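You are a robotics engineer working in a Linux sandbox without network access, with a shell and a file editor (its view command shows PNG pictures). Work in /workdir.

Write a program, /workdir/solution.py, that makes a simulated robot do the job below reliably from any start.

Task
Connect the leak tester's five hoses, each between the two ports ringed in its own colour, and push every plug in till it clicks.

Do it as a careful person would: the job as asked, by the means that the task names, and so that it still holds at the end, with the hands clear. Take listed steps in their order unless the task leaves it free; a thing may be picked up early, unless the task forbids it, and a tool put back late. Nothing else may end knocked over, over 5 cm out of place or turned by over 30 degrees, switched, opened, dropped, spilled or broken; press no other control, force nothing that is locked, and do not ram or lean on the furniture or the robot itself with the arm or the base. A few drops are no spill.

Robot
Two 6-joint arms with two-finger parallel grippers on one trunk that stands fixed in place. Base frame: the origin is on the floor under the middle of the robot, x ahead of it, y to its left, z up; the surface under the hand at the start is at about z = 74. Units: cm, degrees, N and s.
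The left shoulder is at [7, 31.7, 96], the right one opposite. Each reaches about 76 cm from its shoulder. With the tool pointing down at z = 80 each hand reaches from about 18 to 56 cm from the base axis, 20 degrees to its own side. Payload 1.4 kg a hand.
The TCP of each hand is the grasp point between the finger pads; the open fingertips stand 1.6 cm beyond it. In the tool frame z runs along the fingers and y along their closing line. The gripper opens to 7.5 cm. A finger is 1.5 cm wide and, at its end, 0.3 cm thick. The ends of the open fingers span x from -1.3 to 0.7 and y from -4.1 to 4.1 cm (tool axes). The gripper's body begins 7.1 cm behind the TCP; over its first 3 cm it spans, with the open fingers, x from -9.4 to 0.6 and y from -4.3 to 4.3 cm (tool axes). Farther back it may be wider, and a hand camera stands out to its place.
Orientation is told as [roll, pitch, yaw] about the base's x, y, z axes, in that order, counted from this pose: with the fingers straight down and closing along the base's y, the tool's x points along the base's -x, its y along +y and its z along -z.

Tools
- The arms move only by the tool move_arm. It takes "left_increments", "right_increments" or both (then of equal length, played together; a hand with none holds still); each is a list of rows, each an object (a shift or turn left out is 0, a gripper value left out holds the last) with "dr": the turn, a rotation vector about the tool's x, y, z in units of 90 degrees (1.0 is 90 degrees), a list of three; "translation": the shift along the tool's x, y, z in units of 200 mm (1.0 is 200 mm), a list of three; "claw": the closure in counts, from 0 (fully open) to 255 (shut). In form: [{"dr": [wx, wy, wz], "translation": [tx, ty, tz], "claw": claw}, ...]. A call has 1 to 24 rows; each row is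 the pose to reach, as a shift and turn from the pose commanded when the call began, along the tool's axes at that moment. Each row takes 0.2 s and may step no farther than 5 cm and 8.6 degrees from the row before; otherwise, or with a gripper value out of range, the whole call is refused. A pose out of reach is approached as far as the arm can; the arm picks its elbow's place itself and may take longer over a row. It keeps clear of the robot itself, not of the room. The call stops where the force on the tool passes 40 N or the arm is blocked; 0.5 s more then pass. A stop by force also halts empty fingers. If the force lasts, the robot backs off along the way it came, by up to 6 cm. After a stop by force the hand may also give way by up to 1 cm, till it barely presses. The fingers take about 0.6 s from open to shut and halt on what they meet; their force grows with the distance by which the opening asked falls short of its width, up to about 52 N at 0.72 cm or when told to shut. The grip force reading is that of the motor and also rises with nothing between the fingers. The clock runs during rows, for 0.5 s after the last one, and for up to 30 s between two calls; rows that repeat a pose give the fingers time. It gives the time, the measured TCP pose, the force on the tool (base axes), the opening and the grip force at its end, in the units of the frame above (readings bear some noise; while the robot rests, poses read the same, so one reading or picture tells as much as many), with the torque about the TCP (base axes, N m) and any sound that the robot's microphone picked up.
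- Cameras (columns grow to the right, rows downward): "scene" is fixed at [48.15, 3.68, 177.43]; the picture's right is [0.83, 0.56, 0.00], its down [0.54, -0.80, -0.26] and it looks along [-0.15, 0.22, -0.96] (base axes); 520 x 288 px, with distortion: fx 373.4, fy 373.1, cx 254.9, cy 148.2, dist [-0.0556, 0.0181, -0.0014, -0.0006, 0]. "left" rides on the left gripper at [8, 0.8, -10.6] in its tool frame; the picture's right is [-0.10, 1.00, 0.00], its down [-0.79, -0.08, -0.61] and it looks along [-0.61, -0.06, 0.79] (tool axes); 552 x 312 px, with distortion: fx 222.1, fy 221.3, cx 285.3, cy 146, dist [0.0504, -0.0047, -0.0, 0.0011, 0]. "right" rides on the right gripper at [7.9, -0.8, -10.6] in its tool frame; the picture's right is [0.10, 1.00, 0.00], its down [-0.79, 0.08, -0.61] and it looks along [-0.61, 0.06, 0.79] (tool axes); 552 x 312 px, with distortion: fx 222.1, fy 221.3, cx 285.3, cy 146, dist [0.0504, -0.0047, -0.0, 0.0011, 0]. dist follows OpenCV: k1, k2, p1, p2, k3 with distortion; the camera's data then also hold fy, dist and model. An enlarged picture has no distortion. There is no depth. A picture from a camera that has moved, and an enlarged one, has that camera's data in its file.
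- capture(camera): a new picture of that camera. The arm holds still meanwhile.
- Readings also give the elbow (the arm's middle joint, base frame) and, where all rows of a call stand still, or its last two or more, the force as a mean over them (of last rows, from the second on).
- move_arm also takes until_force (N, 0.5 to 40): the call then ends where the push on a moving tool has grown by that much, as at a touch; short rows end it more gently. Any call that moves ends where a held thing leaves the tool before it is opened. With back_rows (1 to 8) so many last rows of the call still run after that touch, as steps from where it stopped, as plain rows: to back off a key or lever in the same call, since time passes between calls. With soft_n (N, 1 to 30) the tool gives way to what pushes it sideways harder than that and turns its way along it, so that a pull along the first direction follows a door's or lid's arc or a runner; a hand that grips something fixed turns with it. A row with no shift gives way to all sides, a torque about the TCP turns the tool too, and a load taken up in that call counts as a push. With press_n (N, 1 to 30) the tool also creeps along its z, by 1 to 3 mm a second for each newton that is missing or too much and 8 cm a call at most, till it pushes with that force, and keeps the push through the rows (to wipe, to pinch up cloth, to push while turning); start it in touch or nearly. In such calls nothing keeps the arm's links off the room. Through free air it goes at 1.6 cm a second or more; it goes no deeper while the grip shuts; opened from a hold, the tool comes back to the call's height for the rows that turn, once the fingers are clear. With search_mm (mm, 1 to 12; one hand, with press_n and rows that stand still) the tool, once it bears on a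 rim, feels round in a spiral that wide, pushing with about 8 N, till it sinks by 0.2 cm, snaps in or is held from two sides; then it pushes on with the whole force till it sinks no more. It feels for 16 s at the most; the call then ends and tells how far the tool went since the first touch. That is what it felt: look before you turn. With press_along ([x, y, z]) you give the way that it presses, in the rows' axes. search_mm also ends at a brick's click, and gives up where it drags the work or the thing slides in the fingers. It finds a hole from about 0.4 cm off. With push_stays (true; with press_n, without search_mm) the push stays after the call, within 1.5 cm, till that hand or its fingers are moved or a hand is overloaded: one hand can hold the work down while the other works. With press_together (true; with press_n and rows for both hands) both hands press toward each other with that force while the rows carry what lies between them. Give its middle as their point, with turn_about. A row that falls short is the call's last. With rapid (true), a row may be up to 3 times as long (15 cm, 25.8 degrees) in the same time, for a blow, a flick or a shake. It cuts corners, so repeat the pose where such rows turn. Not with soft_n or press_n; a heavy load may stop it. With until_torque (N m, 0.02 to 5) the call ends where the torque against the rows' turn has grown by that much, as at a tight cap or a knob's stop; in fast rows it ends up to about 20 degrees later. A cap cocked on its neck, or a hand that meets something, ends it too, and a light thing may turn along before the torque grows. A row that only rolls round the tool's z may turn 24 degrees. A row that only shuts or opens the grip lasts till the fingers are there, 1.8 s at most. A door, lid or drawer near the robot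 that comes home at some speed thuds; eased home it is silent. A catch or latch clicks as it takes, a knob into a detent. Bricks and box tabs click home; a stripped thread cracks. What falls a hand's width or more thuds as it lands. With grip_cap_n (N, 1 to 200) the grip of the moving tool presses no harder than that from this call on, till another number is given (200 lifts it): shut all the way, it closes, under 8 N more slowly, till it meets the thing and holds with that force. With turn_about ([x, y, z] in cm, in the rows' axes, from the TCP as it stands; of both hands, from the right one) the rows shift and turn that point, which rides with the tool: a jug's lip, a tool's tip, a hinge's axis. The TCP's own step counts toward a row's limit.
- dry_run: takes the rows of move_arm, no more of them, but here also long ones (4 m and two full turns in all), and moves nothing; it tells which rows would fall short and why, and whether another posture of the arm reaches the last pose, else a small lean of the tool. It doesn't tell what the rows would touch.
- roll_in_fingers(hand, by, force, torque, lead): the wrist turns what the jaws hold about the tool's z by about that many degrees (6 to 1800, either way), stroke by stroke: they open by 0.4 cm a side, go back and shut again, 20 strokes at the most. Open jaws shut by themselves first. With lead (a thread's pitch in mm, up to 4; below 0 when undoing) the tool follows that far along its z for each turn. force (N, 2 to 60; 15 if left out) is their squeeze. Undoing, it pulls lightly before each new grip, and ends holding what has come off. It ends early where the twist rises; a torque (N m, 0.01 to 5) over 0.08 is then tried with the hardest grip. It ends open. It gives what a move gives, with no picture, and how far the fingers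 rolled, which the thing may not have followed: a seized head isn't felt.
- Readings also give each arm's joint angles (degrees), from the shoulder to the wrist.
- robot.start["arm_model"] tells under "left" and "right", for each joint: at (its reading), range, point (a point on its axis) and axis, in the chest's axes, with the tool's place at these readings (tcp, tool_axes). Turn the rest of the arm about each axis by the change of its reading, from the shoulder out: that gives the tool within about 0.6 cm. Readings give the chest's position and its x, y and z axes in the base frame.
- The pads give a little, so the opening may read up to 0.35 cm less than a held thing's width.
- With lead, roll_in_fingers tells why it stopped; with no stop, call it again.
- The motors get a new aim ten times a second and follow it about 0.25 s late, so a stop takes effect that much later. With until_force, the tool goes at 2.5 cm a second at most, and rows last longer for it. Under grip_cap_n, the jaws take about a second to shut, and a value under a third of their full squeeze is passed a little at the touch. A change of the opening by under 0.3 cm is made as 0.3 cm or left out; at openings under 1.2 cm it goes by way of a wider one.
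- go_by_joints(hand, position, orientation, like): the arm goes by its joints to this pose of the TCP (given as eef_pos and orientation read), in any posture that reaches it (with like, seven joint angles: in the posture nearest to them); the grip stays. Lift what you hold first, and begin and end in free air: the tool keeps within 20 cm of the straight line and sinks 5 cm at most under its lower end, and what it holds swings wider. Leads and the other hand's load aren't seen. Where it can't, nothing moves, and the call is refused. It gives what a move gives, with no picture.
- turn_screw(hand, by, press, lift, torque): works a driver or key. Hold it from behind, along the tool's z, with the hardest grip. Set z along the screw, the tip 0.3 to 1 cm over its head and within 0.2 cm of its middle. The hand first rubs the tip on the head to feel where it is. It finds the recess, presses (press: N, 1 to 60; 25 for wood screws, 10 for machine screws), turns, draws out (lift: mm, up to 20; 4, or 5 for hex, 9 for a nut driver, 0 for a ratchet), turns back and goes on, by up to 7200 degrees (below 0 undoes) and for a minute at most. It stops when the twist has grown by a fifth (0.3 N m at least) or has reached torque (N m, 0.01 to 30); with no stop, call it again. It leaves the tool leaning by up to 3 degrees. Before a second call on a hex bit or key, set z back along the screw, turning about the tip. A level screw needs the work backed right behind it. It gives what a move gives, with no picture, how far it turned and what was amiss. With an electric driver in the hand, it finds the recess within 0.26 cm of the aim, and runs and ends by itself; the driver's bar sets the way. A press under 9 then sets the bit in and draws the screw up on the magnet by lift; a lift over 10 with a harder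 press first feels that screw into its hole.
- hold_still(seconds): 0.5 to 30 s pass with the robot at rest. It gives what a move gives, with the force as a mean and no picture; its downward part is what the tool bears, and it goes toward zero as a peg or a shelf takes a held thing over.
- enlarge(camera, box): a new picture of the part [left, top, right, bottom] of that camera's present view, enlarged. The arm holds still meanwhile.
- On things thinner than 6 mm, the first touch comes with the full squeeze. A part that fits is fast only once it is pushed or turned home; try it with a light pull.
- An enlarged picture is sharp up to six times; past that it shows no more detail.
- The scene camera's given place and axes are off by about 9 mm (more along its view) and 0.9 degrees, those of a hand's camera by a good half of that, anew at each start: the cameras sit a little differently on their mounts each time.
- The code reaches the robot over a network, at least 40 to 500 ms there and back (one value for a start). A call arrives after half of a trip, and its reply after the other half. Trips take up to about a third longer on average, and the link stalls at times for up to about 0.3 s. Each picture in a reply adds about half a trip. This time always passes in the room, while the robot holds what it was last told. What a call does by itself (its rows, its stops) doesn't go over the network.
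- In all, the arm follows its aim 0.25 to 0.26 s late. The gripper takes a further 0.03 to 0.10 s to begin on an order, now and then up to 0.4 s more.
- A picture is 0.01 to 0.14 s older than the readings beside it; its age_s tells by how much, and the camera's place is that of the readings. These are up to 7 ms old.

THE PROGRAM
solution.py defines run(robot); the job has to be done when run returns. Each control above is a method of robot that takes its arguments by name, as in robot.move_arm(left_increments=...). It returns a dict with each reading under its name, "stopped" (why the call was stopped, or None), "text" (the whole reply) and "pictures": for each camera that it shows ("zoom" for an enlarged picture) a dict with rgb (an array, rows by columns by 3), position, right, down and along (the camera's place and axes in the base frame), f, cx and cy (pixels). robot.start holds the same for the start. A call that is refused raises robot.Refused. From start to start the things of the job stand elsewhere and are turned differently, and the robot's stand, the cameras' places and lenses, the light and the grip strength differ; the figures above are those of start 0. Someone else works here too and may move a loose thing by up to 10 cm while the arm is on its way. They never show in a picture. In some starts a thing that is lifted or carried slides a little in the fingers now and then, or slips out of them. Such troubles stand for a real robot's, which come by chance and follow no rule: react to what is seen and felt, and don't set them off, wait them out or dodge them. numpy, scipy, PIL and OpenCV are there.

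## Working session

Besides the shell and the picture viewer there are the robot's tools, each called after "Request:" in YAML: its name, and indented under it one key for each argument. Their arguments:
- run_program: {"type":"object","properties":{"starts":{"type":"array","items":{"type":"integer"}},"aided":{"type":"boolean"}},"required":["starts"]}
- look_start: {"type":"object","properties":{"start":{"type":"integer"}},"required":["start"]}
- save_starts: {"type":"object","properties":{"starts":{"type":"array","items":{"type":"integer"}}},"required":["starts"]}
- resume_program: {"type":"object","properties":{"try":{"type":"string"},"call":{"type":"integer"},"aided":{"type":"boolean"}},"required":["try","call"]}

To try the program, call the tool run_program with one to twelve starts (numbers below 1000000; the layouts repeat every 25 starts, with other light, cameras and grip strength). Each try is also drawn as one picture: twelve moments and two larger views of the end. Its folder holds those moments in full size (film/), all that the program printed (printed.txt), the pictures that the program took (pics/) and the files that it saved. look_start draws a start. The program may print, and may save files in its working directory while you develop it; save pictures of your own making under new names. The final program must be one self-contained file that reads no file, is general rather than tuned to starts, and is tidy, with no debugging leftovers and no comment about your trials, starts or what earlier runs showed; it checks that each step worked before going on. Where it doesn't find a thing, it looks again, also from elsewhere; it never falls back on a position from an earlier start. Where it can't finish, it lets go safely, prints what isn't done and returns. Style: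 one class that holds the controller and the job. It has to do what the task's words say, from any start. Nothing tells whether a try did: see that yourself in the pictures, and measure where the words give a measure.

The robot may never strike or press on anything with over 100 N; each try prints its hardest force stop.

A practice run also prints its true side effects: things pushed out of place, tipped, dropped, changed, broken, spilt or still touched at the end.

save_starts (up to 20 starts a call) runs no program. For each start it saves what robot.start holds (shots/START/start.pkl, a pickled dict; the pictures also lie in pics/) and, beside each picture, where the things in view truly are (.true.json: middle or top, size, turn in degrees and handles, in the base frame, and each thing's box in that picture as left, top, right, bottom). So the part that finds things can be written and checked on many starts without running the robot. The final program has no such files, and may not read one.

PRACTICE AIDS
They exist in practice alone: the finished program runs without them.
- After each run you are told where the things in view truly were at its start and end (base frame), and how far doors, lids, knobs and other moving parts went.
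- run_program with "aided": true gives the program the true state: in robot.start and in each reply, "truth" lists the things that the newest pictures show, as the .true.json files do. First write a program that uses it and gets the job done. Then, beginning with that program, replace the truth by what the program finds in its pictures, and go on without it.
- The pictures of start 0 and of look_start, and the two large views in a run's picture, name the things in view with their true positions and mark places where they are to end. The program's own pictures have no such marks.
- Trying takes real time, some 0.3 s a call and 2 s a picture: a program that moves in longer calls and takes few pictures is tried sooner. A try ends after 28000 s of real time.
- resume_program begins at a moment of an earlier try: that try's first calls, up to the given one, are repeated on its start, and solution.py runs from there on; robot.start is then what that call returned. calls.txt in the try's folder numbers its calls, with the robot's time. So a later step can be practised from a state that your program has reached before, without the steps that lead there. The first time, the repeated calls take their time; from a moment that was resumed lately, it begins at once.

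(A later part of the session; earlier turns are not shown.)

View /workdir/tmp/a.png

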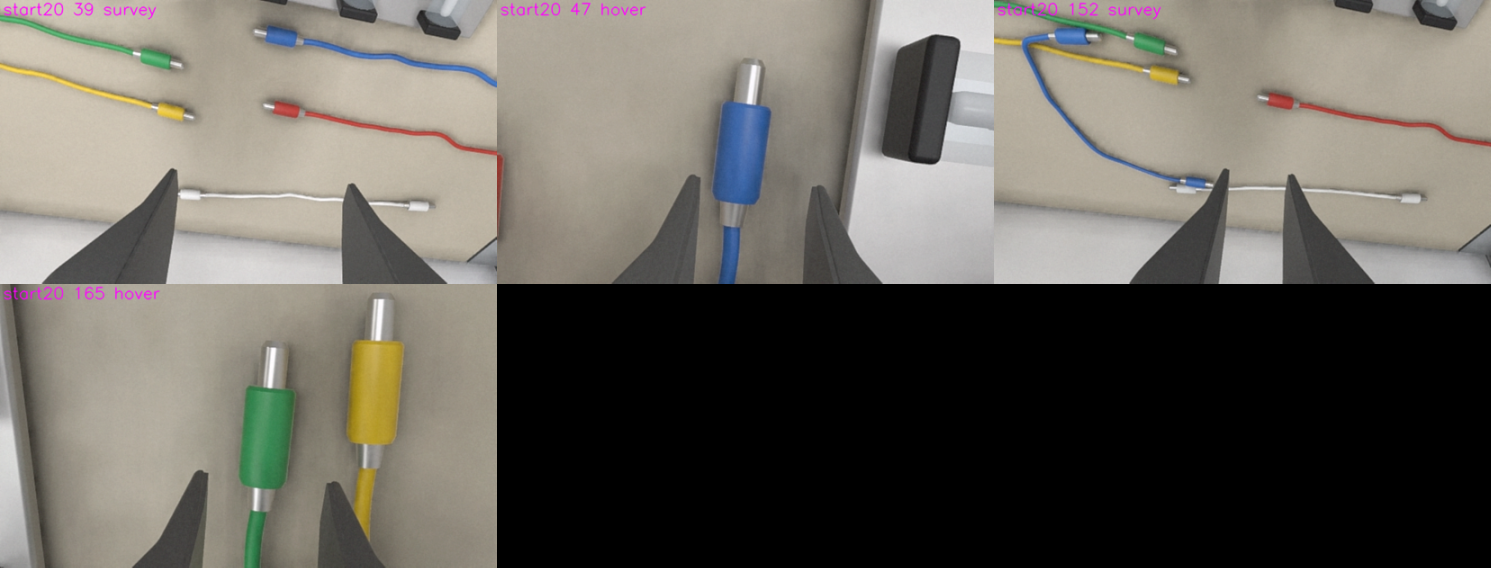

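```bash
cd /workdir/dev; wc -l *.py; cat geo.py parts.py
```

```text
  327 core.py
   43 dbg.py
  128 geo.py
  425 job.py
   19 load.py
   15 m.py
   16 p.py
   60 parts.py
  252 plug.py
  159 see.py
    8 v.py
   27 x1.py
   51 x2.py
   18 x3.py
   13 x4.py
    8 x5.py
 1569 total
"""Connects the five hoses of a leak tester, each between the two ports of its colour.

Lengths are in cm, angles in degrees, forces in N. A hand's attitude is told by
its heading (the way that its camera side faces), its tilt (fingers towards the
heading) and its roll (fingers to the side).
"""
from itertools import combinations, product
from math import acos, asin, atan2, cos, degrees, radians, sin
from types import SimpleNamespace

import cv2
import numpy as np
from scipy import ndimage
from scipy.optimize import least_squares
from scipy.spatial.transform import Rotation

UP = np.array([0., 0., 1.])
TOOL_DOWN = np.diag([-1., 1., -1.])


# ---------------------------------------------------------------- geometry

def norm(v):
    return float(np.sqrt(np.dot(v, v)))


def unit(v):
    return np.asarray(v, float) / max(norm(v), 1e-9)


def cross(a, b):
    return np.array([a[1] * b[2] - a[2] * b[1], a[2] * b[0] - a[0] * b[2], a[0] * b[1] - a[1] * b[0]])


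def wrap(angle):
    return (angle + 180) % 360 - 180


def turn(axis, angle):
    """Rotation about a unit axis."""
    x, y, z = axis
    skew = np.array([[0, -z, y], [z, 0, -x], [-y, x, 0]])
    return np.eye(3) + sin(radians(angle)) * skew + (1 - cos(radians(angle))) * skew @ skew


def from_vector(v):
    return turn(unit(v), norm(v))


def to_vector(rotation):
    return Rotation.from_matrix(rotation).as_rotvec(degrees=True)


def orthonormal(columns):
    u, _, v = np.linalg.svd(np.array(columns, float).T)
    return u @ v


def swing(axis, a, b):
    """Signed angle about an axis from a to b."""
    return degrees(atan2(axis @ cross(a, b), a @ b - (a @ axis) * (b @ axis)))


def level(heading):
    return np.array([cos(radians(heading)), sin(radians(heading)), 0.])


def bearing(v):
    return degrees(atan2(v[1], v[0]))


def attitude(heading, tilt=0., roll=0.):
    """Tool axes; the roll is about the level line of the heading."""
    ahead = level(heading)
    upright = np.stack([ahead, cross(-UP, ahead), -UP], 1)
    return turn(ahead, roll) @ upright @ turn((0, 1, 0), tilt)


# -------------------------------------------------------------- kinematics

def make_arm(model, chest):
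    """Geometry of one arm at the joint readings of its model."""
    joints = [j for j, axis in enumerate(model['axis']) if any(axis)]
    at, limits, points, axes = (np.array(model[key], float)[joints] for key in ('at', 'range', 'point', 'axis'))
    axes /= np.linalg.norm(axes, axis=1)[:, None]
    points += chest
    upper, fore = points[2] - points[1], points[3] - points[2]
    bend = swing(axes[1], upper, fore)
    limits[2, 0] = at[2] - bend + 6
    return SimpleNamespace(at=at, limits=limits, points=points, axes=axes, upper=upper, fore=fore, bend=bend,
                           wrist=points[5] + axes[5] * ((points[4] - points[5]) @ axes[5]),
                           tcp=np.array(model['tcp']) + chest, tool=orthonormal(model['tool_axes']))


def forward(arm, q):
    """TCP, tool axes, joint axes and points on them at the joint angles q."""
    rotation, shift, axes, points = np.eye(3), np.zeros(3), [], []
    for axis, point, angle in zip(arm.axes, arm.points, q - arm.at):
        axes.append(rotation @ axis)
        points.append(rotation @ point + shift)
        rotation = rotation @ turn(axis, angle)
        shift = points[-1] - rotation @ point
    return rotation @ arm.tcp + shift, rotation @ arm.tool, np.array(axes), np.array(points)


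def inverse(arm, p, R):
    """Joint angles for a pose; out of reach, the elbow comes out straight."""
    axes, points, pitch_axis = arm.axes, arm.points, arm.axes[1]
    whole = R @ arm.tool.T
    wrist = p + whole @ (arm.wrist - arm.tcp)
    pan = swing(axes[0], arm.wrist - points[0], wrist - points[0])
    undo = turn(axes[0], -pan)
    wrist, whole = points[0] + undo @ (wrist - points[0]), undo @ whole
    last = whole @ axes[5]
    side = degrees(asin(np.clip(last @ pitch_axis, -1, 1)) - asin(axes[5] @ pitch_axis))
    side *= np.sign(pitch_axis @ cross(axes[4], axes[5]))
    pitch = swing(pitch_axis, turn(axes[4], side) @ axes[5], last)
    lead = turn(pitch_axis, pitch)
    spin = swing(axes[5], arm.tool[:, 0], (lead @ turn(axes[4], side)).T @ whole @ arm.tool[:, 0])
    span = wrist - lead @ (arm.wrist - points[3]) - points[1]
    a, b = norm(arm.upper), norm(arm.fore)
    elbow = degrees(acos(np.clip((span @ span - a * a - b * b) / (2 * a * b), -1, 1))) - arm.bend
    shoulder = swing(pitch_axis, arm.upper + turn(pitch_axis, elbow) @ arm.fore, span)
    return wrap(arm.at + [pan, shoulder, elbow, pitch - shoulder - elbow, side, spin])


def joint_margin(arm, q):
    return float(np.minimum(q - arm.limits[:, 0], arm.limits[:, 1] - q).min())


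# ------------------------------------------------------ the things and the hand

COLOURS = ('red', 'yellow', 'green', 'blue', 'white')
MANIFOLD, BLOCKS = 0, 1

# The tester's frame starts at the middle port of the manifold; x runs towards the blocks.
PITCH = 7.
PORTS = {(row, k): np.array([7.5 * row, PITCH * (k - 2), 1. * row]) for row in (MANIFOLD, BLOCKS) for k in range(5)}
RING_RADIUS = 1.61
PORT_HEIGHT = 4.6
CHAMBER_RADIUS, CHAMBER_AXIS, CAP_FACE, ARCH_TOP = 1.4, -2., 20.1, 13.
# Boxes: x from, x to, y from, y to, top.
TESTER_BOXES = np.array([(-3, 20.6, -21.8, 18.2, -3.4), (-2.2, 2.2, -21.8, 17.5, 0)]
                        + [(5.3, 9.7, y - 2.2, y + 2.2, 1) for y in PITCH * np.arange(-2, 3)]
                        + [(9.7, CAP_FACE, y - 1.4, y + 1.4, -.6) for y in PITCH * np.arange(-2, 3)])
TESTER_MIDDLE = np.array([8.8, -1.8, 0])
SHELF_BOX = np.array([(-30, 16., -43.2, 43.2, 86.)])
SHELF_ROOM, LONGEST_SLIDE = 21., 4.3

# Places on a plug are told by their distance from its tip.
SLEEVE_RADIUS, SLEEVE_FRONT, SLEEVE_REAR, NIPPLE_RADIUS = .7, 1.2, 3.9, .38
SLEEVE_MIDDLE = (SLEEVE_FRONT + SLEEVE_REAR) / 2
# Edges of a held plug: place, radius, angle round from the camera, and whether the edge is a rim.
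HELD_EDGES = np.array(
    [(s, NIPPLE_RADIUS, a, 0) for s in np.linspace(.2, .5, 4) for a in (-90, 90)]
    + [(s, .65, a, 0) for s in np.linspace(1.7, 3.6, 6) for a in (-80, 80)]
    + [(s, .87 - .115 * s, a, 0) for s in np.linspace(4.25, 4.55, 4) for a in (-90, 90)]
    + [(s, radius, a, 1) for s, radius, wide, count in ((.125, NIPPLE_RADIUS, 55, 6), (1.22, .655, 70, 11), (3.9, .65, 65, 11), (4.625, .338, 45, 5))
       for a in np.linspace(-wide, wide, count)])
GRIP_PLACE, GRASP_OPENING, SLEEVE_GRIP = 2.7, 2.6, (1.05, 1.52)
HOSE_SPAN = 32.
PAD = np.array([-.3, 0, 1.])

NOMINAL_TABLE = 74.
WHITE_OVER_TABLE = np.array([1, 1.05, 1.17])
JOINT_STIFFNESS = np.array([80., 80, 80, 10, 10, 10])
JOINT_FRICTION = np.array([.28, .6, .38, .18, .32, .3])


def claw_for(opening):
    return int(np.clip(255 * (1 - opening / 7.5), 0, 255))


def hand_points(opening):
    """Points on the fingers, the gripper's body and the camera, in tool axes."""
    points = [(x, side * (opening / 2 + thick), 1.6 - back)
              for back in (0, .7, 1.5, 2.5, 4, 6) for x in (-.9 - .9 * back, -.3 - .4 * back, .4)
              for thick in (0, .3 + .34 * back) for side in (-1, 1)]
    points += product((-9.4, -6, -3, .6), (-4.3, 0, 4.3), (-7.1, -10.1))
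    points += product((6.5, 9.5), (-2, 2), (-9, -12))
    return np.array(points)


def tops(boxes, points, margin):
    """Height of the highest box under each point."""
    x, y = points[:, :1], points[:, 1:2]
    over = (x > boxes[:, 0] - margin) & (x < boxes[:, 1] + margin) & (y > boxes[:, 2] - margin) & (y < boxes[:, 3] + margin)
    return np.where(over, boxes[:, 4], -np.inf).max(1)
```

```bash
cd /workdir/dev; cat core.py
```

```text
class HoseJob:
    """Drives one arm, sees through its camera and does the job."""

    def __init__(self, robot):
        self.robot = robot
        self.reply = robot.start
        self.side = None
        self.tester = None
        self.ports = {}
        self.table = NOMINAL_TABLE
        self.gains = np.ones(3, np.float32)
        self.seated = set()
        self.clicked = False
        self.held = None

    # ------------------------------------------------------------- the arm

    def use_arm(self, side):
        self.side = side
        self.arm = make_arm(self.robot.start['arm_model'][side], np.array(self.robot.start['chest position']))
        self.offsets, self.mount = np.zeros(6), np.zeros(6)
        self.sag, self.travel_sense = np.zeros(6), np.zeros(6)
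        self.claw = 0
        picture = self.robot.start['pictures'][side]
        self.lens = self.in_tool_axes(picture, self.robot.start)
        self.take_reply(self.reply)
        self.reset_command()

    def read_pose(self, reply):
        angles = reply[self.side + '_orientation']
        return np.array(reply[self.side + '_eef_pos']), Rotation.from_euler('xyz', angles, degrees=True).as_matrix() @ TOOL_DOWN

    def take_reply(self, reply):
        """Keeps a reply's readings: q as read, p and R as they truly are."""
        self.reply = reply
        self.q = inverse(self.arm, *self.read_pose(reply))
        self.p, self.R = forward(self.arm, self.q + self.offsets)[:2]
        self.opening = reply[self.side + '_opening']

    def reset_command(self):
        """Makes the commanded pose known again: the arm is sent to where it is."""
        self.command = self.read_pose(self.reply)
        self.sag[:] = 0
        try:
            self.take_reply(self.robot.go_by_joints(
                hand=self.side, position=list(self.reply[self.side + '_eef_pos']),
                orientation=list(self.reply[self.side + '_orientation']), like=list(self.reply[self.side + '_joint angles'])))
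        except self.robot.Refused as error:  #dbg
            say('reset refused', error)  #dbg
        except self.robot.Refused:
            pass

    def joints_for(self, p, R):
        return inverse(self.arm, p, R) - self.offsets

    def path(self, start, goal):
        """Joint readings at short steps to a goal: on a straight line where the joints allow it."""
        first, last = forward(self.arm, start)[0], forward(self.arm, goal)[0]
        shares = np.linspace(0, 1, int(max(norm(last - first) / 2, np.abs(goal - start).max() / 5)) + 2)[1:]
        by_joints = [start + (goal - start) * share for share in shares]
        straight = [inverse(self.arm, first + (last - first) * share, forward(self.arm, q)[1]) for share, q in zip(shares, by_joints)]
        least = min(joint_margin(self.arm, start), joint_margin(self.arm, goal), 3) - .5
        return straight if all(joint_margin(self.arm, q) > least for q in straight) else by_joints

    def drive(self, *goals, step=4.):
        """Commands joint readings one after the other and eases to a halt; a stop is an error."""
        path = [inverse(self.arm, *self.command)]
        for goal in goals:
            path += self.path(path[-1], np.clip(goal, *(self.arm.limits + [.5, -.5]).T))
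        poses = [forward(self.arm, q)[:2] for q in path]
        spans = [max(norm(b[0] - a[0]) / step, norm(to_vector(a[1].T @ b[1])) / min(7.5, 2 + 2 * step), np.abs(q - before).max() / 8, 1e-6)
                 for a, b, before, q in zip(poses, poses[1:], path, path[1:])]
        along = np.r_[0, np.cumsum(spans)]
        to_go = np.cumsum(np.r_[0, .2, .45, .7, np.ones(int(along[-1]))])
        stations = along[-1] - to_go[to_go < along[-1]][::-1]
        poses = [forward(self.arm, q)[:2] for q in np.transpose([np.interp(stations, along, joint) for joint in np.transpose(path)])]
        while poses:
            batch, poses = poses[:24], poses[24:]
            p, R = self.command
            rows = [dict(dr=list(to_vector(R.T @ b) / 90), translation=list(R.T @ (a - p) / 20), claw=self.claw) for a, b in batch]
            self.command = batch[-1]
            self.move(rows)

    def move(self, rows, **options):
        self.take_reply(self.robot.move_arm(**{self.side + '_increments': rows}, **options))
        self.clicked |= any(line.startswith('heard') and 'snap' in line for line in self.reply['text'].splitlines())
        self.trace('move')  #dbg
        reason = self.reply['stopped']
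        if reason:
            self.reset_command()
            raise RuntimeError(f'the arm stopped: {reason}')

    def pause(self, seconds=.5):
        self.take_reply(self.robot.hold_still(seconds=seconds))

    def give_way(self, q, force, point):
        """How far the soft joints give when the tool presses with a force at a point."""
        _, _, axes, points = forward(self.arm, q + self.offsets)
        return np.degrees(np.cross(axes, (point - points) / 100) @ force / JOINT_STIFFNESS)

    def go(self, p, R, via=(), step=4., push=None):
        """One move to a true pose, with the joints' friction, sag and give allowed for.

        push is a force to press with and its point.
        """
        goal = self.joints_for(p, R)
        stops = [self.joints_for(*pose) for pose in via]
        error = goal - (stops[-1] if stops else self.q)
        self.travel_sense = np.where(np.abs(error) > .12, np.sign(error), .8 * self.travel_sense)
        lead = self.sag + (0 if push is None else self.give_way(goal, *push))
        self.drive(*[q + lead for q in stops], goal + lead + self.travel_sense * JOINT_FRICTION, step=step)
        return goal - self.q

    def settle(self, p, R, tolerance=.15, tries=5, point=PAD, via=(), step=4.):
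        """Moves through free air until a point of the tool is where it should be."""
        def miss():
            return norm(self.p + self.R @ point - p - R @ point)

        for _ in range(tries):
            error = self.go(p, R, via, step)
            via = ()
            if miss() > 1.5:
                self.pause()
            if miss() < tolerance:
                return True
            if miss() > 2.5:
                self.reset_command()
            else:
                self.sag = np.clip(self.sag + np.where(np.abs(error) > .12, .6 * error, 0), -4, 4)
        return False

    def set_grip(self, opening, force=200):
        self.claw = claw_for(opening)
        self.move([dict(claw=self.claw)], grip_cap_n=force)

    # ------------------------------------------------------------ the room

    def on_tester(self, local):
        origin, yaw = self.tester
        return origin + np.asarray(local, float) @ turn(UP, yaw).T

    def tester_local(self, points):
        origin, yaw = self.tester
        return (points - origin) @ turn(UP, yaw)

    def port(self, key):
        return self.on_tester(PORTS[key])

    def open_ports(self, colour):
        return [self.ports[row, colour] for row in (BLOCKS, MANIFOLD) if self.ports[row, colour] not in self.seated]

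    def is_begun(self, colour):
        return len(self.open_ports(colour)) == 1

    def clearance(self, points, margin=.3, hoses=False):
        """Height of each point over the table, the shelf, the tester, its seated plugs and, if asked, their arches."""
        floor = np.maximum(self.table, tops(SHELF_BOX, points, 1.5))
        if self.tester:
            boxes = [(x - .7, x + .7, y - .7, y + .7, z + 4) for x, y, z in (PORTS[key] for key in self.seated)]
            if hoses and self.seated:
                lanes = [PORTS[key][1] for key in self.seated]
                boxes.append((-1, 8.5, min(lanes), max(lanes), ARCH_TOP))
            floor = np.maximum(floor, self.tester[0][2] + tops(np.array(list(TESTER_BOXES) + boxes), self.tester_local(points), margin))
        return points[:, 2] - floor

    def reachable(self, p, R, margin=3.):
        return joint_margin(self.arm, self.joints_for(p, R)) > margin

    def outward(self, p):
        """Heading from the arm's base to a point."""
        return bearing(p - self.arm.points[0])

    def raised(self, p, R, height):
        """The nearest pose within reach that has the pads at a height or above."""
        pad = p + R @ PAD
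        away = level(self.outward(pad))
        for drop, back, lean in sorted(product((0, 3, 6, 10), (0, 3, 6, 10, 15), (0, 10, 20, 30)), key=lambda c: c[0] * 3 + c[1] + c[2] / 4):
            axes = turn(cross(away, UP), lean) @ R
            place = pad + UP * max(height - drop - pad[2], 0) - away * back - axes @ PAD
            if self.reachable(place, axes):
                return place, axes
        return p, R

    def travel(self, p, R, height=None, step=4., tolerance=2.5):
        """Goes up, across and down to a pose; over standing hoses it goes higher."""
        if height is None:
            height = self.table + 11
            if self.seated and min(self.tester_local(np.array([self.p, p]))[:, 0]) < 18:
                height = self.table + 22
        via = [self.raised(self.p, self.R, height), self.raised(p, R, height)]
        return self.settle(p, R, tolerance, 4, via=via, step=step)

    # ---------------------------------------------------------- the camera

    def in_tool_axes(self, picture, reply):
        p, R = self.read_pose(reply)
        return SimpleNamespace(rgb=picture['rgb'].astype(np.float32), f=picture['f'], centre=np.array([picture['cx'], picture['cy']]),
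                               origin=R.T @ (picture['position'] - p),
                               axes=R.T @ orthonormal([picture['right'], picture['down'], picture['along']]))

    def placed(self, shot, p, R, mount=None):
        """The view of a picture that was taken with the tool at a true pose."""
        mount = self.mount if mount is None else mount
        return SimpleNamespace(rgb=shot.rgb, f=shot.f, centre=shot.centre, shot=shot,
                               origin=p + R @ (shot.origin + mount[:3]), axes=R @ from_vector(mount[3:]) @ shot.axes)

    def look(self, target=None, width=None):
        """A picture without distortion, taken at rest: all of the view, or so many cm of it around a point."""
        size = np.array(self.lens.rgb.shape[1::-1])
        half, middle = size / 2, size / 2
        if target is not None:
            view = self.placed(self.lens, self.p, self.R)
            depth = (target - view.origin) @ view.axes[:, 2]
            half = half * np.clip(view.f * width / depth / size[0], 1 / 6, 1)
            middle = np.clip(project(view, target), half, size - half)
        box = [int(round(v)) for v in np.r_[middle - half, middle + half]]
        for _ in range(4):
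            picture = self.robot.enlarge(camera=self.side, box=box)
            self.seen(picture)  #dbg
            shot = self.in_tool_axes(picture['pictures']['zoom'], self.reply)
            if norm(shot.origin - self.lens.origin) < .4 and norm(to_vector(shot.axes @ self.lens.axes.T)) < .3:
                break
            say('  . drift', shot.origin - self.lens.origin, to_vector(shot.axes @ self.lens.axes.T))  #dbg
            self.pause()
        shot.origin, shot.axes, shot.rgb = self.lens.origin, self.lens.axes, shot.rgb * self.gains
        return self.placed(shot, self.p, self.R)

    def balance(self, view):
        """Sets the white balance by a view that shows mostly the table."""
        white = np.median(view.rgb.reshape(-1, 3), 0) / self.gains * WHITE_OVER_TABLE
        gains = np.float32(white.min() / white)
        view.rgb, self.gains = view.rgb * gains / self.gains, gains

    def viewpoint(self, target, wishes, room=3.):
        """The first wished pose (heading, tilt, roll, distance) that can show a point above the fingers."""
        for heading, tilt, roll, distance in wishes:
            R = attitude(heading, tilt, roll)
            p = target - R @ (self.lens.origin + distance * unit([-.36, 0, 1]))
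            points = p + hand_points(self.opening) @ R.T
            near_body = norm((p + R @ self.lens.origin - self.arm.points[0])[:2]) < 13
            if self.reachable(p, R) and not near_body and self.clearance(points, 2, True).min() > room:
                return p, R
        return None

    # ---------------------------------------------------------- the tester

    def rest_pose(self, swung=50):
        """High up, to the arm's own side."""
        heading = swung * np.sign(self.arm.points[0][1])
        R = attitude(heading + 180, -10)
        return np.r_[self.arm.points[0][:2] + 24 * level(heading)[:2], self.table + 30], R

    def search_tester(self, swung):
        """Looks for the tester with this arm's camera, and turns towards any rings on its side."""
        base = self.arm.points[0]
        heading = swung * np.sign(base[1])
        pose = np.r_[base[:2] + 20 * level(heading)[:2], self.table + 23], attitude(heading + 180, 10)
        for shift, tilts in ((0, (10, 20, 30)), (-3, (20, 30, 10)), (2, (0, 10, 20)), (0, ())):
            self.travel(*pose)
            rings = [ring for ring in find_rings(self.look()) if abs(ring[1][2] - self.table - PORT_HEIGHT) < 5]
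            found = fit_tester(rings)
            say('search', self.side, swung, len(rings), found and found[:2])  #dbg
            if found:
                self.tester, self.ports = found[:2], found[2]
                return True
            if len(rings) < 2 or np.mean([place[1] for _, place in rings]) / base[1] < .3:
                break
            middle = np.mean([place for _, place in rings], 0) + [shift, 0, 0]
            pose = self.viewpoint(middle, [(180, t, 0, d) for d in (29, 26, 23, 20) for t in tilts], 9) or pose
        return False

    def find_tester(self):
        """Picks the arm that has the tester in front of it and parks the other."""
        for side in ('left', 'right'):
            self.use_arm(side)
            self.travel(*self.rest_pose(), height=self.table + 28)
        for swung, side in product((0, -25, 25), ('left', 'right')):
            self.use_arm(side)
            if self.search_tester(swung):
                return
            self.travel(*self.rest_pose(), height=self.table + 28)
        raise RuntimeError('the tester was not found')

    def match_rings(self, rings, within):
        """Pairs seen rings with ports, by colour and by the shift that suits most of them."""
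        pairs = [(self.ports[row, colour], place) for colour, place in rings for row in (MANIFOLD, BLOCKS)
                 if (row, colour) in self.ports and abs(place[2] - self.tester[0][2]) < 4]
        shifts = [(place - self.on_tester(PORTS[key]))[:2] for key, place in pairs]
        groups = [[pair for pair, other in zip(pairs, shifts) if norm(other - shift) < 2.5] for shift in shifts if norm(shift) < within]
        return max(groups, key=len, default=[])

    def calibrate(self):
        """Finds the joints' offsets, the camera's true seat and the tester's pose from views of the rings."""
        sightings = []
        wishes = [(180, 15, 0), (180, 35, 0), (150, 20, 22), (110, 20, 0), (110, 0, -20), (150, 5, -20), (180, 0, 0),
                  (210, 5, 20), (250, 0, 20), (250, 20, 0), (210, 20, -22)]
        for heading, tilt, roll in wishes:
            pose = self.viewpoint(self.on_tester([3.75, 0, 0]), [(heading, tilt + more, roll, d) for more in (0, 10, -10) for d in (25, 21)])
            if pose:
                self.settle(*pose, 2.5, 1, via=[self.raised(*pose, self.table + 14)])
                view = self.look()
                pairs = self.match_rings(find_rings(view), 6)
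                say('calib', heading, tilt, roll, len(pairs))  #dbg
                if len(pairs) >= 3:
                    sightings.append((self.q, view.shot, [PORTS[key] for key, _ in pairs], project(view, np.array([p for _, p in pairs]))))
        if len(sightings) < 4:
            raise RuntimeError('too few views of the rings to calibrate the arm')
        origin = np.r_[self.tester[0][:2], self.table + PORT_HEIGHT]
        spread = np.array([.01, .6, .6, 2, 2, 2] + [.45, .25, .8] + [.5] * 3 + [9, 9, .3, 9])

        def misses(x):
            values, found = x * spread, [x]
            for q, shot, ports, pixels in sightings:
                view = self.placed(shot, *forward(self.arm, q + values[:6])[:2], values[6:12])
                places = origin + values[12:15] + np.array(ports) @ turn(UP, self.tester[1] + values[15]).T
                found.append((project(view, places) - pixels).ravel() / (.008 * shot.f))
            return np.concatenate(found)

        fit = least_squares(misses, np.zeros(16), loss='soft_l1', f_scale=2)
        values = fit.x * spread
        self.offsets, self.mount = values[:6], values[6:12]
        self.tester = origin + values[12:15], self.tester[1] + values[15]
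        self.table = self.tester[0][2] - PORT_HEIGHT
        self.take_reply(self.reply)
        say('calibrated', values[:12], self.tester, 'rms', np.std(fit.fun[16:]))  #dbg
```

```bash
cd /workdir/dev; cat job.py
```

```text
    def check_tester(self):
        """Follows the tester if it has moved, and notes the colours of its ports."""
        for heading, roll in ((180, 0), (150, 15), (210, -15), (110, 0), (250, 0)):
            pose = self.viewpoint(self.on_tester([3.75, 0, 0]), [(heading, t, roll, d) for d in (27, 31, 35) for t in (20, 10, 0, -10)], 2)
            if not pose:
                continue
            self.travel(*pose)
            view = self.look(self.on_tester([3.75, 0, 0]), 50)
            self.keep('tester', view)  #dbg
            rings = find_rings(view)
            pairs = self.match_rings(rings, 13)
            if len(pairs) < min(2, len(PORTS) - len(self.seated)):
                continue
            self.follow([(key, on_plane(view, project(view, place), self.port(key)[2])) for key, place in pairs], .4)
            self.name_ports(view, rings)
            if len(self.ports) == len(PORTS):
                return
        raise RuntimeError('the ports are not in sight')

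    def name_ports(self, view, rings):
        """Notes the colour of each port that has none yet, from as much of its ring as shows."""
        for key, colour in product(PORTS, COLOURS):
            if key in self.ports.values() or (key[0], colour) in self.ports:
                continue
            pixels = project(view, circle(self.port(key), .75 * RING_RADIUS))
            whole = any(name == colour and norm((place - self.port(key))[:2]) < 2 for name, place in rings)
            if whole or (colour != 'white' and np.mean(sample(likeness(view, colour), pixels) * in_frame(view, pixels) > .5) > .3):
                self.ports[key[0], colour] = key
        for row in (MANIFOLD, BLOCKS):
            colours = [colour for colour in COLOURS if (row, colour) not in self.ports]
            if len(colours) == 1:
                self.ports[row, colours[0]] = next(key for key in PORTS if key[0] == row and key not in self.ports.values())

    def follow(self, seen, least):
        """Moves the tester's known pose to suit ports seen elsewhere, if they are off by more than the least."""
        if max((norm(place - self.port(key)) for key, place in seen), default=0) < least:
            return
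        origin, yaw = self.tester

        def misses(x):
            gaps = [(origin + turn(UP, yaw + x[2]) @ PORTS[key] - place)[:2] + x[:2] for key, place in seen]
            return np.r_[np.ravel(gaps) / .1, x[2] / 3]

        x = least_squares(misses, np.zeros(3)).x
        say('follow', x, len(seen))  #dbg
        self.tester = origin + np.r_[x[:2], 0], yaw + x[2]

    def shortfall(self):
        """How far each end of the manifold has to move out for the hand to pass the robot's shelf."""
        ports = [self.port((MANIFOLD, k)) for k in range(5)]
        needs = [(SHELF_ROOM - x) * (abs(y) < SHELF_BOX[0, 3] + 4) for x, y, _ in ports]
        return np.array([max(needs[:2]), max(needs[3:])])

    def make_room(self):
        """Slides the tester out by a few cm where the shelf is in the hand's way."""
        if self.shortfall().max() < .4:
            return
        home = self.on_tester(TESTER_MIDDLE)
        self.clear_band(TESTER_BOXES[0, 1] + min(self.shortfall().max(), LONGEST_SLIDE) + 2.6)
        for _ in range(6):
            needs, spare = self.shortfall(), LONGEST_SLIDE - norm(self.on_tester(TESTER_MIDDLE) - home)
            say('room', needs, spare, self.tester)  #dbg
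            if needs.max() < .4 or spare < .4:
                return
            self.pull_tester(4 * int(np.argmax(needs)), min(needs.max() + .2, 2 * spare))
            self.check_tester()

    def clear_band(self, edge):
        """Moves the plugs that lie in the tester's way farther out."""
        for colour, _, guess, _ in self.scan(self.on_tester([32, 0, -4]), COLOURS, True):
            x, y, _ = self.tester_local(guess)
            plug = x < edge and abs(y + 2) < 23 and self.measure_plug(colour, guess)
            if plug:
                self.fetch(colour, *plug, edge + 1)

    def pull_tester(self, k, distance):
        """Takes one end of the tester by its block and draws it up and outwards, so that it slides."""
        out = level(self.tester[1])
        R = attitude(self.tester[1] + 180, 28)
        p = self.port((BLOCKS, k)) - 1.2 * UP - R @ PAD
        self.set_grip(5.6)
        self.travel(p - 4 * R[:, 2], R, self.table + 14, tolerance=.3)
        self.settle(p, R, .3, 2, step=1.5)
        self.set_grip(0)
        if self.opening > 3.8:
            start, force, moved = self.p, 12, 0.
            while force < 36 and moved < distance:
                self.go(start + out * min(moved + .6, distance), R, step=3, push=(force * unit(out + UP), p + R @ PAD))
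                before, moved = moved, (self.p - start) @ out - .02 * force
                force += 3 if moved < before + .5 else 0
                say('pull', force, self.p - start)  #dbg
                if self.p[2] > start[2] + 1.5:
                    break
            self.go(start + out * max(moved, 0), R, step=3)
        self.side_view(self.p, 90)  #dbg
        self.set_grip(5.6)
        self.go(self.p - 5 * R[:, 2], R, step=2.5)

    # -------------------------------------------------------- finding a plug

    def scan(self, target, colours, bare=False):
        """Colour, score, sleeve middle and tip direction of the loose plugs around a place on the table."""
        pose = self.viewpoint(target, [(self.outward(target) + 180, t, 0, d) for t in (-5, -15, -25, -35) for d in (38, 44, 50)])
        if not pose:
            return []
        self.travel(*pose)
        view = self.look(target, 54)
        if bare:
            self.balance(view)
        self.keep('survey', view)  #dbg
        return [(colour, score, middle, axis) for colour in colours
                for score, middle, axis in spot_plugs(view, colour, self.table, (0, 20, 40) if self.is_begun(colour) else (0,))
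                if self.in_work_area(middle) and in_frame(view, project(view, middle + np.outer((-4, 3), axis))).all()]

    def survey(self, colours):
        """Looks over the table until it shows a plug that can be taken; gives the handiest one seen."""
        found = []
        for k, (x, y) in enumerate(((32, 0), (32, 26), (32, -26), (12, 30), (12, -30), (45, 12), (45, -12))):
            for colour, score, middle, axis in self.scan(self.on_tester([x, y, -4]), colours, k == 0):
                grasp = self.plan_grasp(middle, axis)
                cost = norm((middle - self.arm.points[0])[:2]) / 10 + (grasp.cost if grasp else 20) + 8 * max(1.15 - score, 0)
                found.append((cost, colour, middle))
                say('spotted', colour, round(score, 2), self.tester_local(middle), axis, round(cost, 1))  #dbg
            if found and (min(plug[0] for plug in found) < 15 or k >= 2):
                return min(found, key=lambda plug: plug[0])[1:]
        raise RuntimeError(f'no loose plug in sight: {", ".join(colours)}')

    def in_work_area(self, place):
        x, y, _ = self.tester_local(place)
        on_tester = tops(TESTER_BOXES, np.array([[x, y]]), -2)[0] > -PORT_HEIGHT
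        return -5 < x < 52 and abs(y) < 43 and not on_tester

    def measure_plug(self, colour, guess):
        """Sleeve middle and tip direction of a plug near a guess, from views from its two sides."""
        views, heading = [], self.outward(guess) + 180
        wishes = sorted(product((10, 0, -10, -20, -30), (22, 26, 31, 37)), key=lambda wish: wish[1] - wish[0] / 4)
        for roll in (24, -24, 0):
            pose = self.viewpoint(guess, [(heading, t, roll * share, d) for share in (1, .6) for t, d in wishes], 5)
            if not pose:
                continue
            if views:
                self.settle(*pose, 2.5, 2)
            else:
                self.travel(*pose)
            views.append(self.look(guess, 28))
            self.keep('close', views[-1], colour=colour, guess=guess)  #dbg
            plug = match_plug(views, colour, guess, self.table)
            if plug:
                say('measured', colour, self.tester_local(plug[0]), plug[1])  #dbg
                return plug
        return None

    # --------------------------------------------------------- taking a plug

    def plan_grasp(self, middle, axis, rough=False):
        """The best way to take a plug by its sleeve; a rough grasp serves only to move it."""
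        place = middle - axis * (GRIP_PLACE - SLEEVE_MIDDLE)
        rolls = range(-45, 46, 5) if rough else (0, -5, 5, -10, 10)
        options = []
        for sense, tilt, roll in product((1, -1), range(-35, 26, 5), rolls):
            skew = 0 if sense > 0 else -12 * np.sign(self.lens.origin[1])
            R = turn(axis, roll) @ attitude(bearing(sense * axis) + skew, tilt)
            angle = lean(axis @ R)
            if rough:
                options.append((abs(roll) / 5 + abs(tilt) / 10, R))
            elif -62 < angle < 76:
                options.append((abs(roll) / 4 + (max(angle - 65, 0) / 4 if sense > 0 else 1 + abs(tilt + 8) / 6), R))
        for cost, R in sorted(options, key=lambda option: option[0]):
            p = place - R @ PAD
            if not self.reachable(p, R) or not self.reachable(p - 4 * R[:, 2], R, 0):
                continue
            lift = max(self.table - (p + hand_points(2 * SLEEVE_RADIUS) @ R.T)[:, 2].min(), 0)
            points = p + UP * lift + hand_points(GRASP_OPENING) @ R.T
            height = self.clearance(points)
            if lift < (.6 if rough else .24) and (height > np.minimum(points[:, 2] - self.table, .2) - .01).all():
                return SimpleNamespace(cost=cost, p=p + UP * lift, R=R, grounded=lift > 0)
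        return None

    def pick(self, colour, middle, axis, grasp):
        """Takes a plug, after one more look at it from just above."""
        p, R = grasp.p, grasp.R
        self.claw = claw_for(GRASP_OPENING)
        self.travel(p - 4 * R[:, 2], R, tolerance=.8)
        view = self.look(middle, 14)
        self.keep('hover', view, colour=colour, middle=middle, axis=axis)  #dbg
        shifts = np.array([(x, y, 0) for x in np.arange(-1.2, 1.3, .15) for y in np.arange(-1.2, 1.3, .15)])
        scores = score_plugs(view, likeness(view, colour), middle + shifts, np.tile(axis, (len(shifts), 1)))
        if scores.max() < .45:
            raise RuntimeError(f'the {colour} plug has moved')
        shift = np.zeros(3)
        if axis[2] > -.3:
            shift = (refine_plug([view], colour, middle + shifts[np.argmax(scores)], axis, self.table)[0] - middle) * [1, 1, 0]
        say('hover', scores.max().round(2), shifts[np.argmax(scores)], 'shift', shift)  #dbg
        p = p + shift
        self.settle(p - 1.5 * R[:, 2], R, .25, 3, step=2)
        if grasp.grounded:
            self.go(p - .4 * UP, R, step=1)
        else:
            self.settle(p, R, .25, 3, step=1)
        say('grasp at', (self.p - p) @ R, 'dz', (self.p - p)[2])  #dbg
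        self.set_grip(0, 10)
        self.side_view(middle)  #dbg
        if not SLEEVE_GRIP[0] < self.opening < SLEEVE_GRIP[1]:
            self.release()
            raise RuntimeError(f'the {colour} plug was missed')
        along = unit(axis @ self.R * [1, 0, 1])
        self.held = PAD + along * ((middle + shift + axis * SLEEVE_MIDDLE - self.p - self.R @ PAD) @ axis), along
        say('picked', self.opening, self.held[0], round(lean(self.held[1])))  #dbg

    def fetch(self, colour, middle, axis, edge=24.5):
        """Drags a plug to where it can be taken well, beyond an edge in front of the tester."""
        grasp = self.plan_grasp(middle, axis, True)
        if not grasp:
            raise RuntimeError(f'the {colour} plug is out of reach')
        far_end = middle - HOSE_SPAN * level(bearing(axis))
        for angle, pull in sorted(product(range(-80, 81, 5), (0, 3, 6, 10, 15)), key=lambda c: abs(c[0]) / 3 + c[1]):
            way = level(bearing(axis) + angle)
            place = np.r_[(far_end + (HOSE_SPAN + pull) * way)[:2], self.table + SLEEVE_RADIUS]
            x, y, _ = self.tester_local(place)
            swivel = turn(UP, angle)
            p, R = place + swivel @ (grasp.p - middle), swivel @ grasp.R
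            if norm(place - middle) > 3 and x > edge and abs(y) < 36 and self.reachable(p, R):
                trials = [self.plan_grasp(place + level(self.outward(place)) * 2, turn(UP, a) @ way) for a in (-8, 8)]
                if all(trial and trial.cost < 2.6 for trial in trials):
                    break
        else:
            raise RuntimeError(f'there is no better place for the {colour} plug')
        say('fetch', colour, self.tester_local(middle), '->', self.tester_local(place), angle, pull, 'cost', grasp.cost)  #dbg
        self.pick(colour, middle, axis, grasp)
        self.go(p + .2 * UP, R, via=[(self.p - 3 * self.R[:, 2], self.R), (p + 2.5 * UP, R)], step=2.5)
        self.side_view(place)  #dbg
        self.release()

    def check_hold(self):
        if self.opening < SLEEVE_GRIP[0]:
            raise RuntimeError('the plug has left the fingers')

    def release(self, rise=6.):
        self.set_grip(GRASP_OPENING)
        self.held = None
        self.go(*self.raised(self.p, self.R, (self.p + self.R @ PAD)[2] + rise), step=2.5)

    # ------------------------------------------------------ standing a plug up

    def hang_out(self, colour, lane):
        """Lifts a loose hose until it hangs, and turns it to trail away from the tester."""
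        self.set_grip(0)
        R = attitude(self.tester[1] + 180, -20)
        above = self.raised(self.on_tester([CAP_FACE + 5, lane, 0]), R, self.table + 26)
        self.go(*above, via=[self.raised(self.p, self.R, self.table + 8), self.raised(self.p, self.R, self.table + 24)])
        self.side_view(self.p - UP * 12, 90)  #dbg
        self.measure_hold(colour)

    def measure_hold(self, colour):
        """Finds how the plug sits in the fingers; gives the view."""
        self.check_hold()
        view = self.look(self.p + self.R @ (self.held[0] - .5 * self.held[1]), 18)
        tool = self.placed(view.shot, np.zeros(3), np.eye(3))
        self.keep('held', view, colour=colour, held=self.held, tool=(tool.origin, tool.axes))  #dbg
        self.held = fit_held(tool, colour) or self.held
        return view

    def pivot(self, face, heading, sense):
        """Turns the plug in a light grip by pressing its tip against a face.

        The face is a cap on the camera's side (sense 1), where the fingertips end the stroke,
        or a chamber's flank on the other side (sense -1).
        """
        tip, axis = self.held
        angle, length, way = lean(axis), (tip - PAD) @ axis, level(heading) * sense
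        first = np.clip(sense * 45 - angle, -22, 25) if abs(angle) > 25 else -7
        slant = angle + first

        def pose(share, last, shift=0):
            R = attitude(heading, first + (last - first) * share)
            pad = face - way * NIPPLE_RADIUS - length * attitude(heading, slant * (1 - share))[:, 2]
            if sense > 0:
                pad = np.r_[(pad - way * .45 * share)[:2], face[2] - .7 + .3 * (1 - share)]
            return pad + shift - R @ PAD, R

        tilts = range(14 if sense > 0 else -7, -20, -3)
        last = next((t for t in tilts if self.reachable(*pose(1, t, -way), 2) and self.reachable(*pose(1, t, 8 * UP - way), 0)), -20)
        above = pose(0, last, 6 * UP - way)
        self.settle(*pose(0, last, -.6 * way), .4, 2, via=[self.raised(*above, self.table + 11), above], step=3)
        self.side_view(face)  #dbg
        self.set_grip(0, 2)
        arc, force = [pose(share, last) for share in (.25, .5, .75)], 3.2 if sense > 0 else 1.4
        for _ in range(4):
            self.go(*pose(1, last), via=arc, step=.7, push=(way * force, face))
            self.side_view(face)  #dbg
            short = (pose(1, last)[0] - self.p) @ way
            say('pivot', sense, round(slant), round(force, 1), 'short', round(short, 2), 'dz', round(self.p[2] - pose(1, last)[0][2], 2))  #dbg
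            if short < (.7 if sense > 0 else .3):
                break
            arc, force = [], force + .3 + .5 * short
        self.set_grip(0)
        axis = turn((0, 1, 0), 21 * (sense > 0) - last) @ UP
        self.held = PAD + length * axis, axis
        self.go(*pose(1, last, 8 * UP - way), via=[pose(1, last, UP - way)], step=3)
        self.check_hold()

    def stand_up(self, colour, key):
        """Turns the held plug until it points nearly along the fingers."""
        yaw, lane = self.tester[1], PORTS[key][1]
        if lean(self.held[1]) > 0:
            self.pivot(self.on_tester([CAP_FACE, lane, 0]), yaw + 180, 1)
        else:
            side = np.sign(PORTS[self.ports[BLOCKS, colour]][1] - lane) or 1
            self.pivot(self.on_tester([15, lane + side * CHAMBER_RADIUS, CHAMBER_AXIS - .3]), yaw + side * 90, -1)

    # -------------------------------------------------------- seating a plug

    def port_heading(self, colour, key):
        """A heading that keeps the camera off standing hoses and leaves the hose its way."""
        if key[0] == MANIFOLD:
            return self.tester[1] + 125 * (np.sign(self.ports[BLOCKS, colour][1] - key[1]) or 1)
        return self.tester[1] + 180 - 22 * ((MANIFOLD, key[1]) in self.seated) * (1 if key[1] >= 2 else -1)

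    def upright(self, heading, place):
        """The pose that has the held plug upright with its tip at a place."""
        R = attitude(heading, -lean(self.held[1]))
        return place - R @ self.held[0], R

    def hover(self, colour, key, heading):
        """Holds the plug over its port and measures both; gives the port's place."""
        port = self.port(key)
        height = 11 if key[0] == MANIFOLD and self.tester_local(self.p)[0] > 6 else 4
        if norm((self.p - port)[:2]) > 3:
            via = [self.raised(self.p, self.R, port[2] + height + 3), self.upright(heading, port + UP * height)]
        else:
            via = []
        self.settle(*self.upright(heading, port + UP * 3.5), .5, 3, via=via, step=3)
        view = self.measure_hold(colour)
        self.side_view(port + 6 * UP, 70)  #dbg
        seen = fit_ring(view, colour, port)
        say('ring', None if seen is None else seen - port)  #dbg
        return port if seen is None else seen

    def press_home(self, heading, port):
        """Sets the tip into the port and pushes ever harder; tells whether the plug clicked."""
        tip = self.held[0]
        self.settle(*self.upright(heading, port + UP * .45), .1, 6, point=tip, step=1)
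        say('aimed', self.p + self.R @ tip - port)  #dbg
        self.clicked = False
        depth = 0.
        for force in (3, 8, 15, 22, 28, 34):
            self.go(*self.upright(heading, port - UP * depth), step=.8, push=(-force * UP, port))
            depth = max(port[2] - (self.p + self.R @ tip)[2], 0)
            say('push', force, self.p + self.R @ tip - port, self.clicked)  #dbg
            if self.clicked or (force >= 15 and depth < .012 * force):
                break
        self.go(*self.upright(heading, port - UP * (SLEEVE_FRONT if self.clicked else min(depth, .5))), step=1.5)
        return self.clicked

    def seat(self, colour, key):
        heading = self.port_heading(colour, key)
        for shift in ((0, 0), (0, 0), (.2, 0), (-.2, 0), (0, .2), (0, -.2)):
            port = self.hover(colour, key, heading)
            if not -12 < lean(self.held[1]) < 40:
                self.stand_up(colour, key)
            elif self.press_home(heading, port + turn(UP, heading) @ np.r_[shift, 0]):
                self.seated.add(key)
                self.release(16)
                self.side_view(port + 6 * UP, 90)  #dbg
                return
        raise RuntimeError(f'the {colour} plug did not click')

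    # ---------------------------------------------------------------- the job

    def connect_next(self):
        """Finds a loose plug and seats it; a hose that is begun comes first."""
        colours = [colour for colour in COLOURS if self.open_ports(colour)]
        begun = [colour for colour in colours if self.is_begun(colour)][:1]
        plug = None
        if begun:
            colour = begun[0]
            plug = self.measure_plug(colour, self.on_tester([29, PORTS[self.ports[BLOCKS, colour]][1], -2.5]))
        if not plug:
            self.check_tester()
            colour, guess = self.survey(begun or colours)
            plug = self.measure_plug(colour, guess)
        if not plug:
            raise RuntimeError(f'the {colour} plug was lost from sight')
        grasp = self.plan_grasp(*plug)
        if not grasp:
            return self.fetch(colour, *plug)
        key = self.open_ports(colour)[0]
        self.pick(colour, *plug, grasp)
        if begun:
            self.set_grip(0)
            self.go(*self.raised(self.p, self.R, self.table + 9), step=2)
        else:
            self.hang_out(colour, PORTS[key][1])
        self.stand_up(colour, key)
        self.seat(colour, key)

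    def put_down(self):
        """Lays what the hand holds on the table in front of the tester, and lifts the hand clear."""
        if self.held and self.opening > SLEEVE_GRIP[0]:
            lane = np.clip(self.tester_local(self.p)[1], -14, 14)
            for x in (28, 26, 24):
                place = self.on_tester([x, lane, 4.5 - PORT_HEIGHT])
                R = attitude(self.tester[1] + 180, -25)
                if self.reachable(place - R @ PAD, R):
                    break
            self.travel(place - R @ PAD, R, self.table + 14)
        self.release()

    def work(self):
        """Seats plug after plug; after a mishap it lets go and looks afresh."""
        self.find_tester()
        self.calibrate()
        self.check_tester()
        self.make_room()
        for _ in range(3):
            try:
                for _ in range(30):
                    self.mark()  #dbg
                    if len(self.seated) >= LIMIT:
                        return
                    self.connect_next()
            except RuntimeError as trouble:
                say('TROUBLE', trouble)  #dbg
                self.put_down()
```

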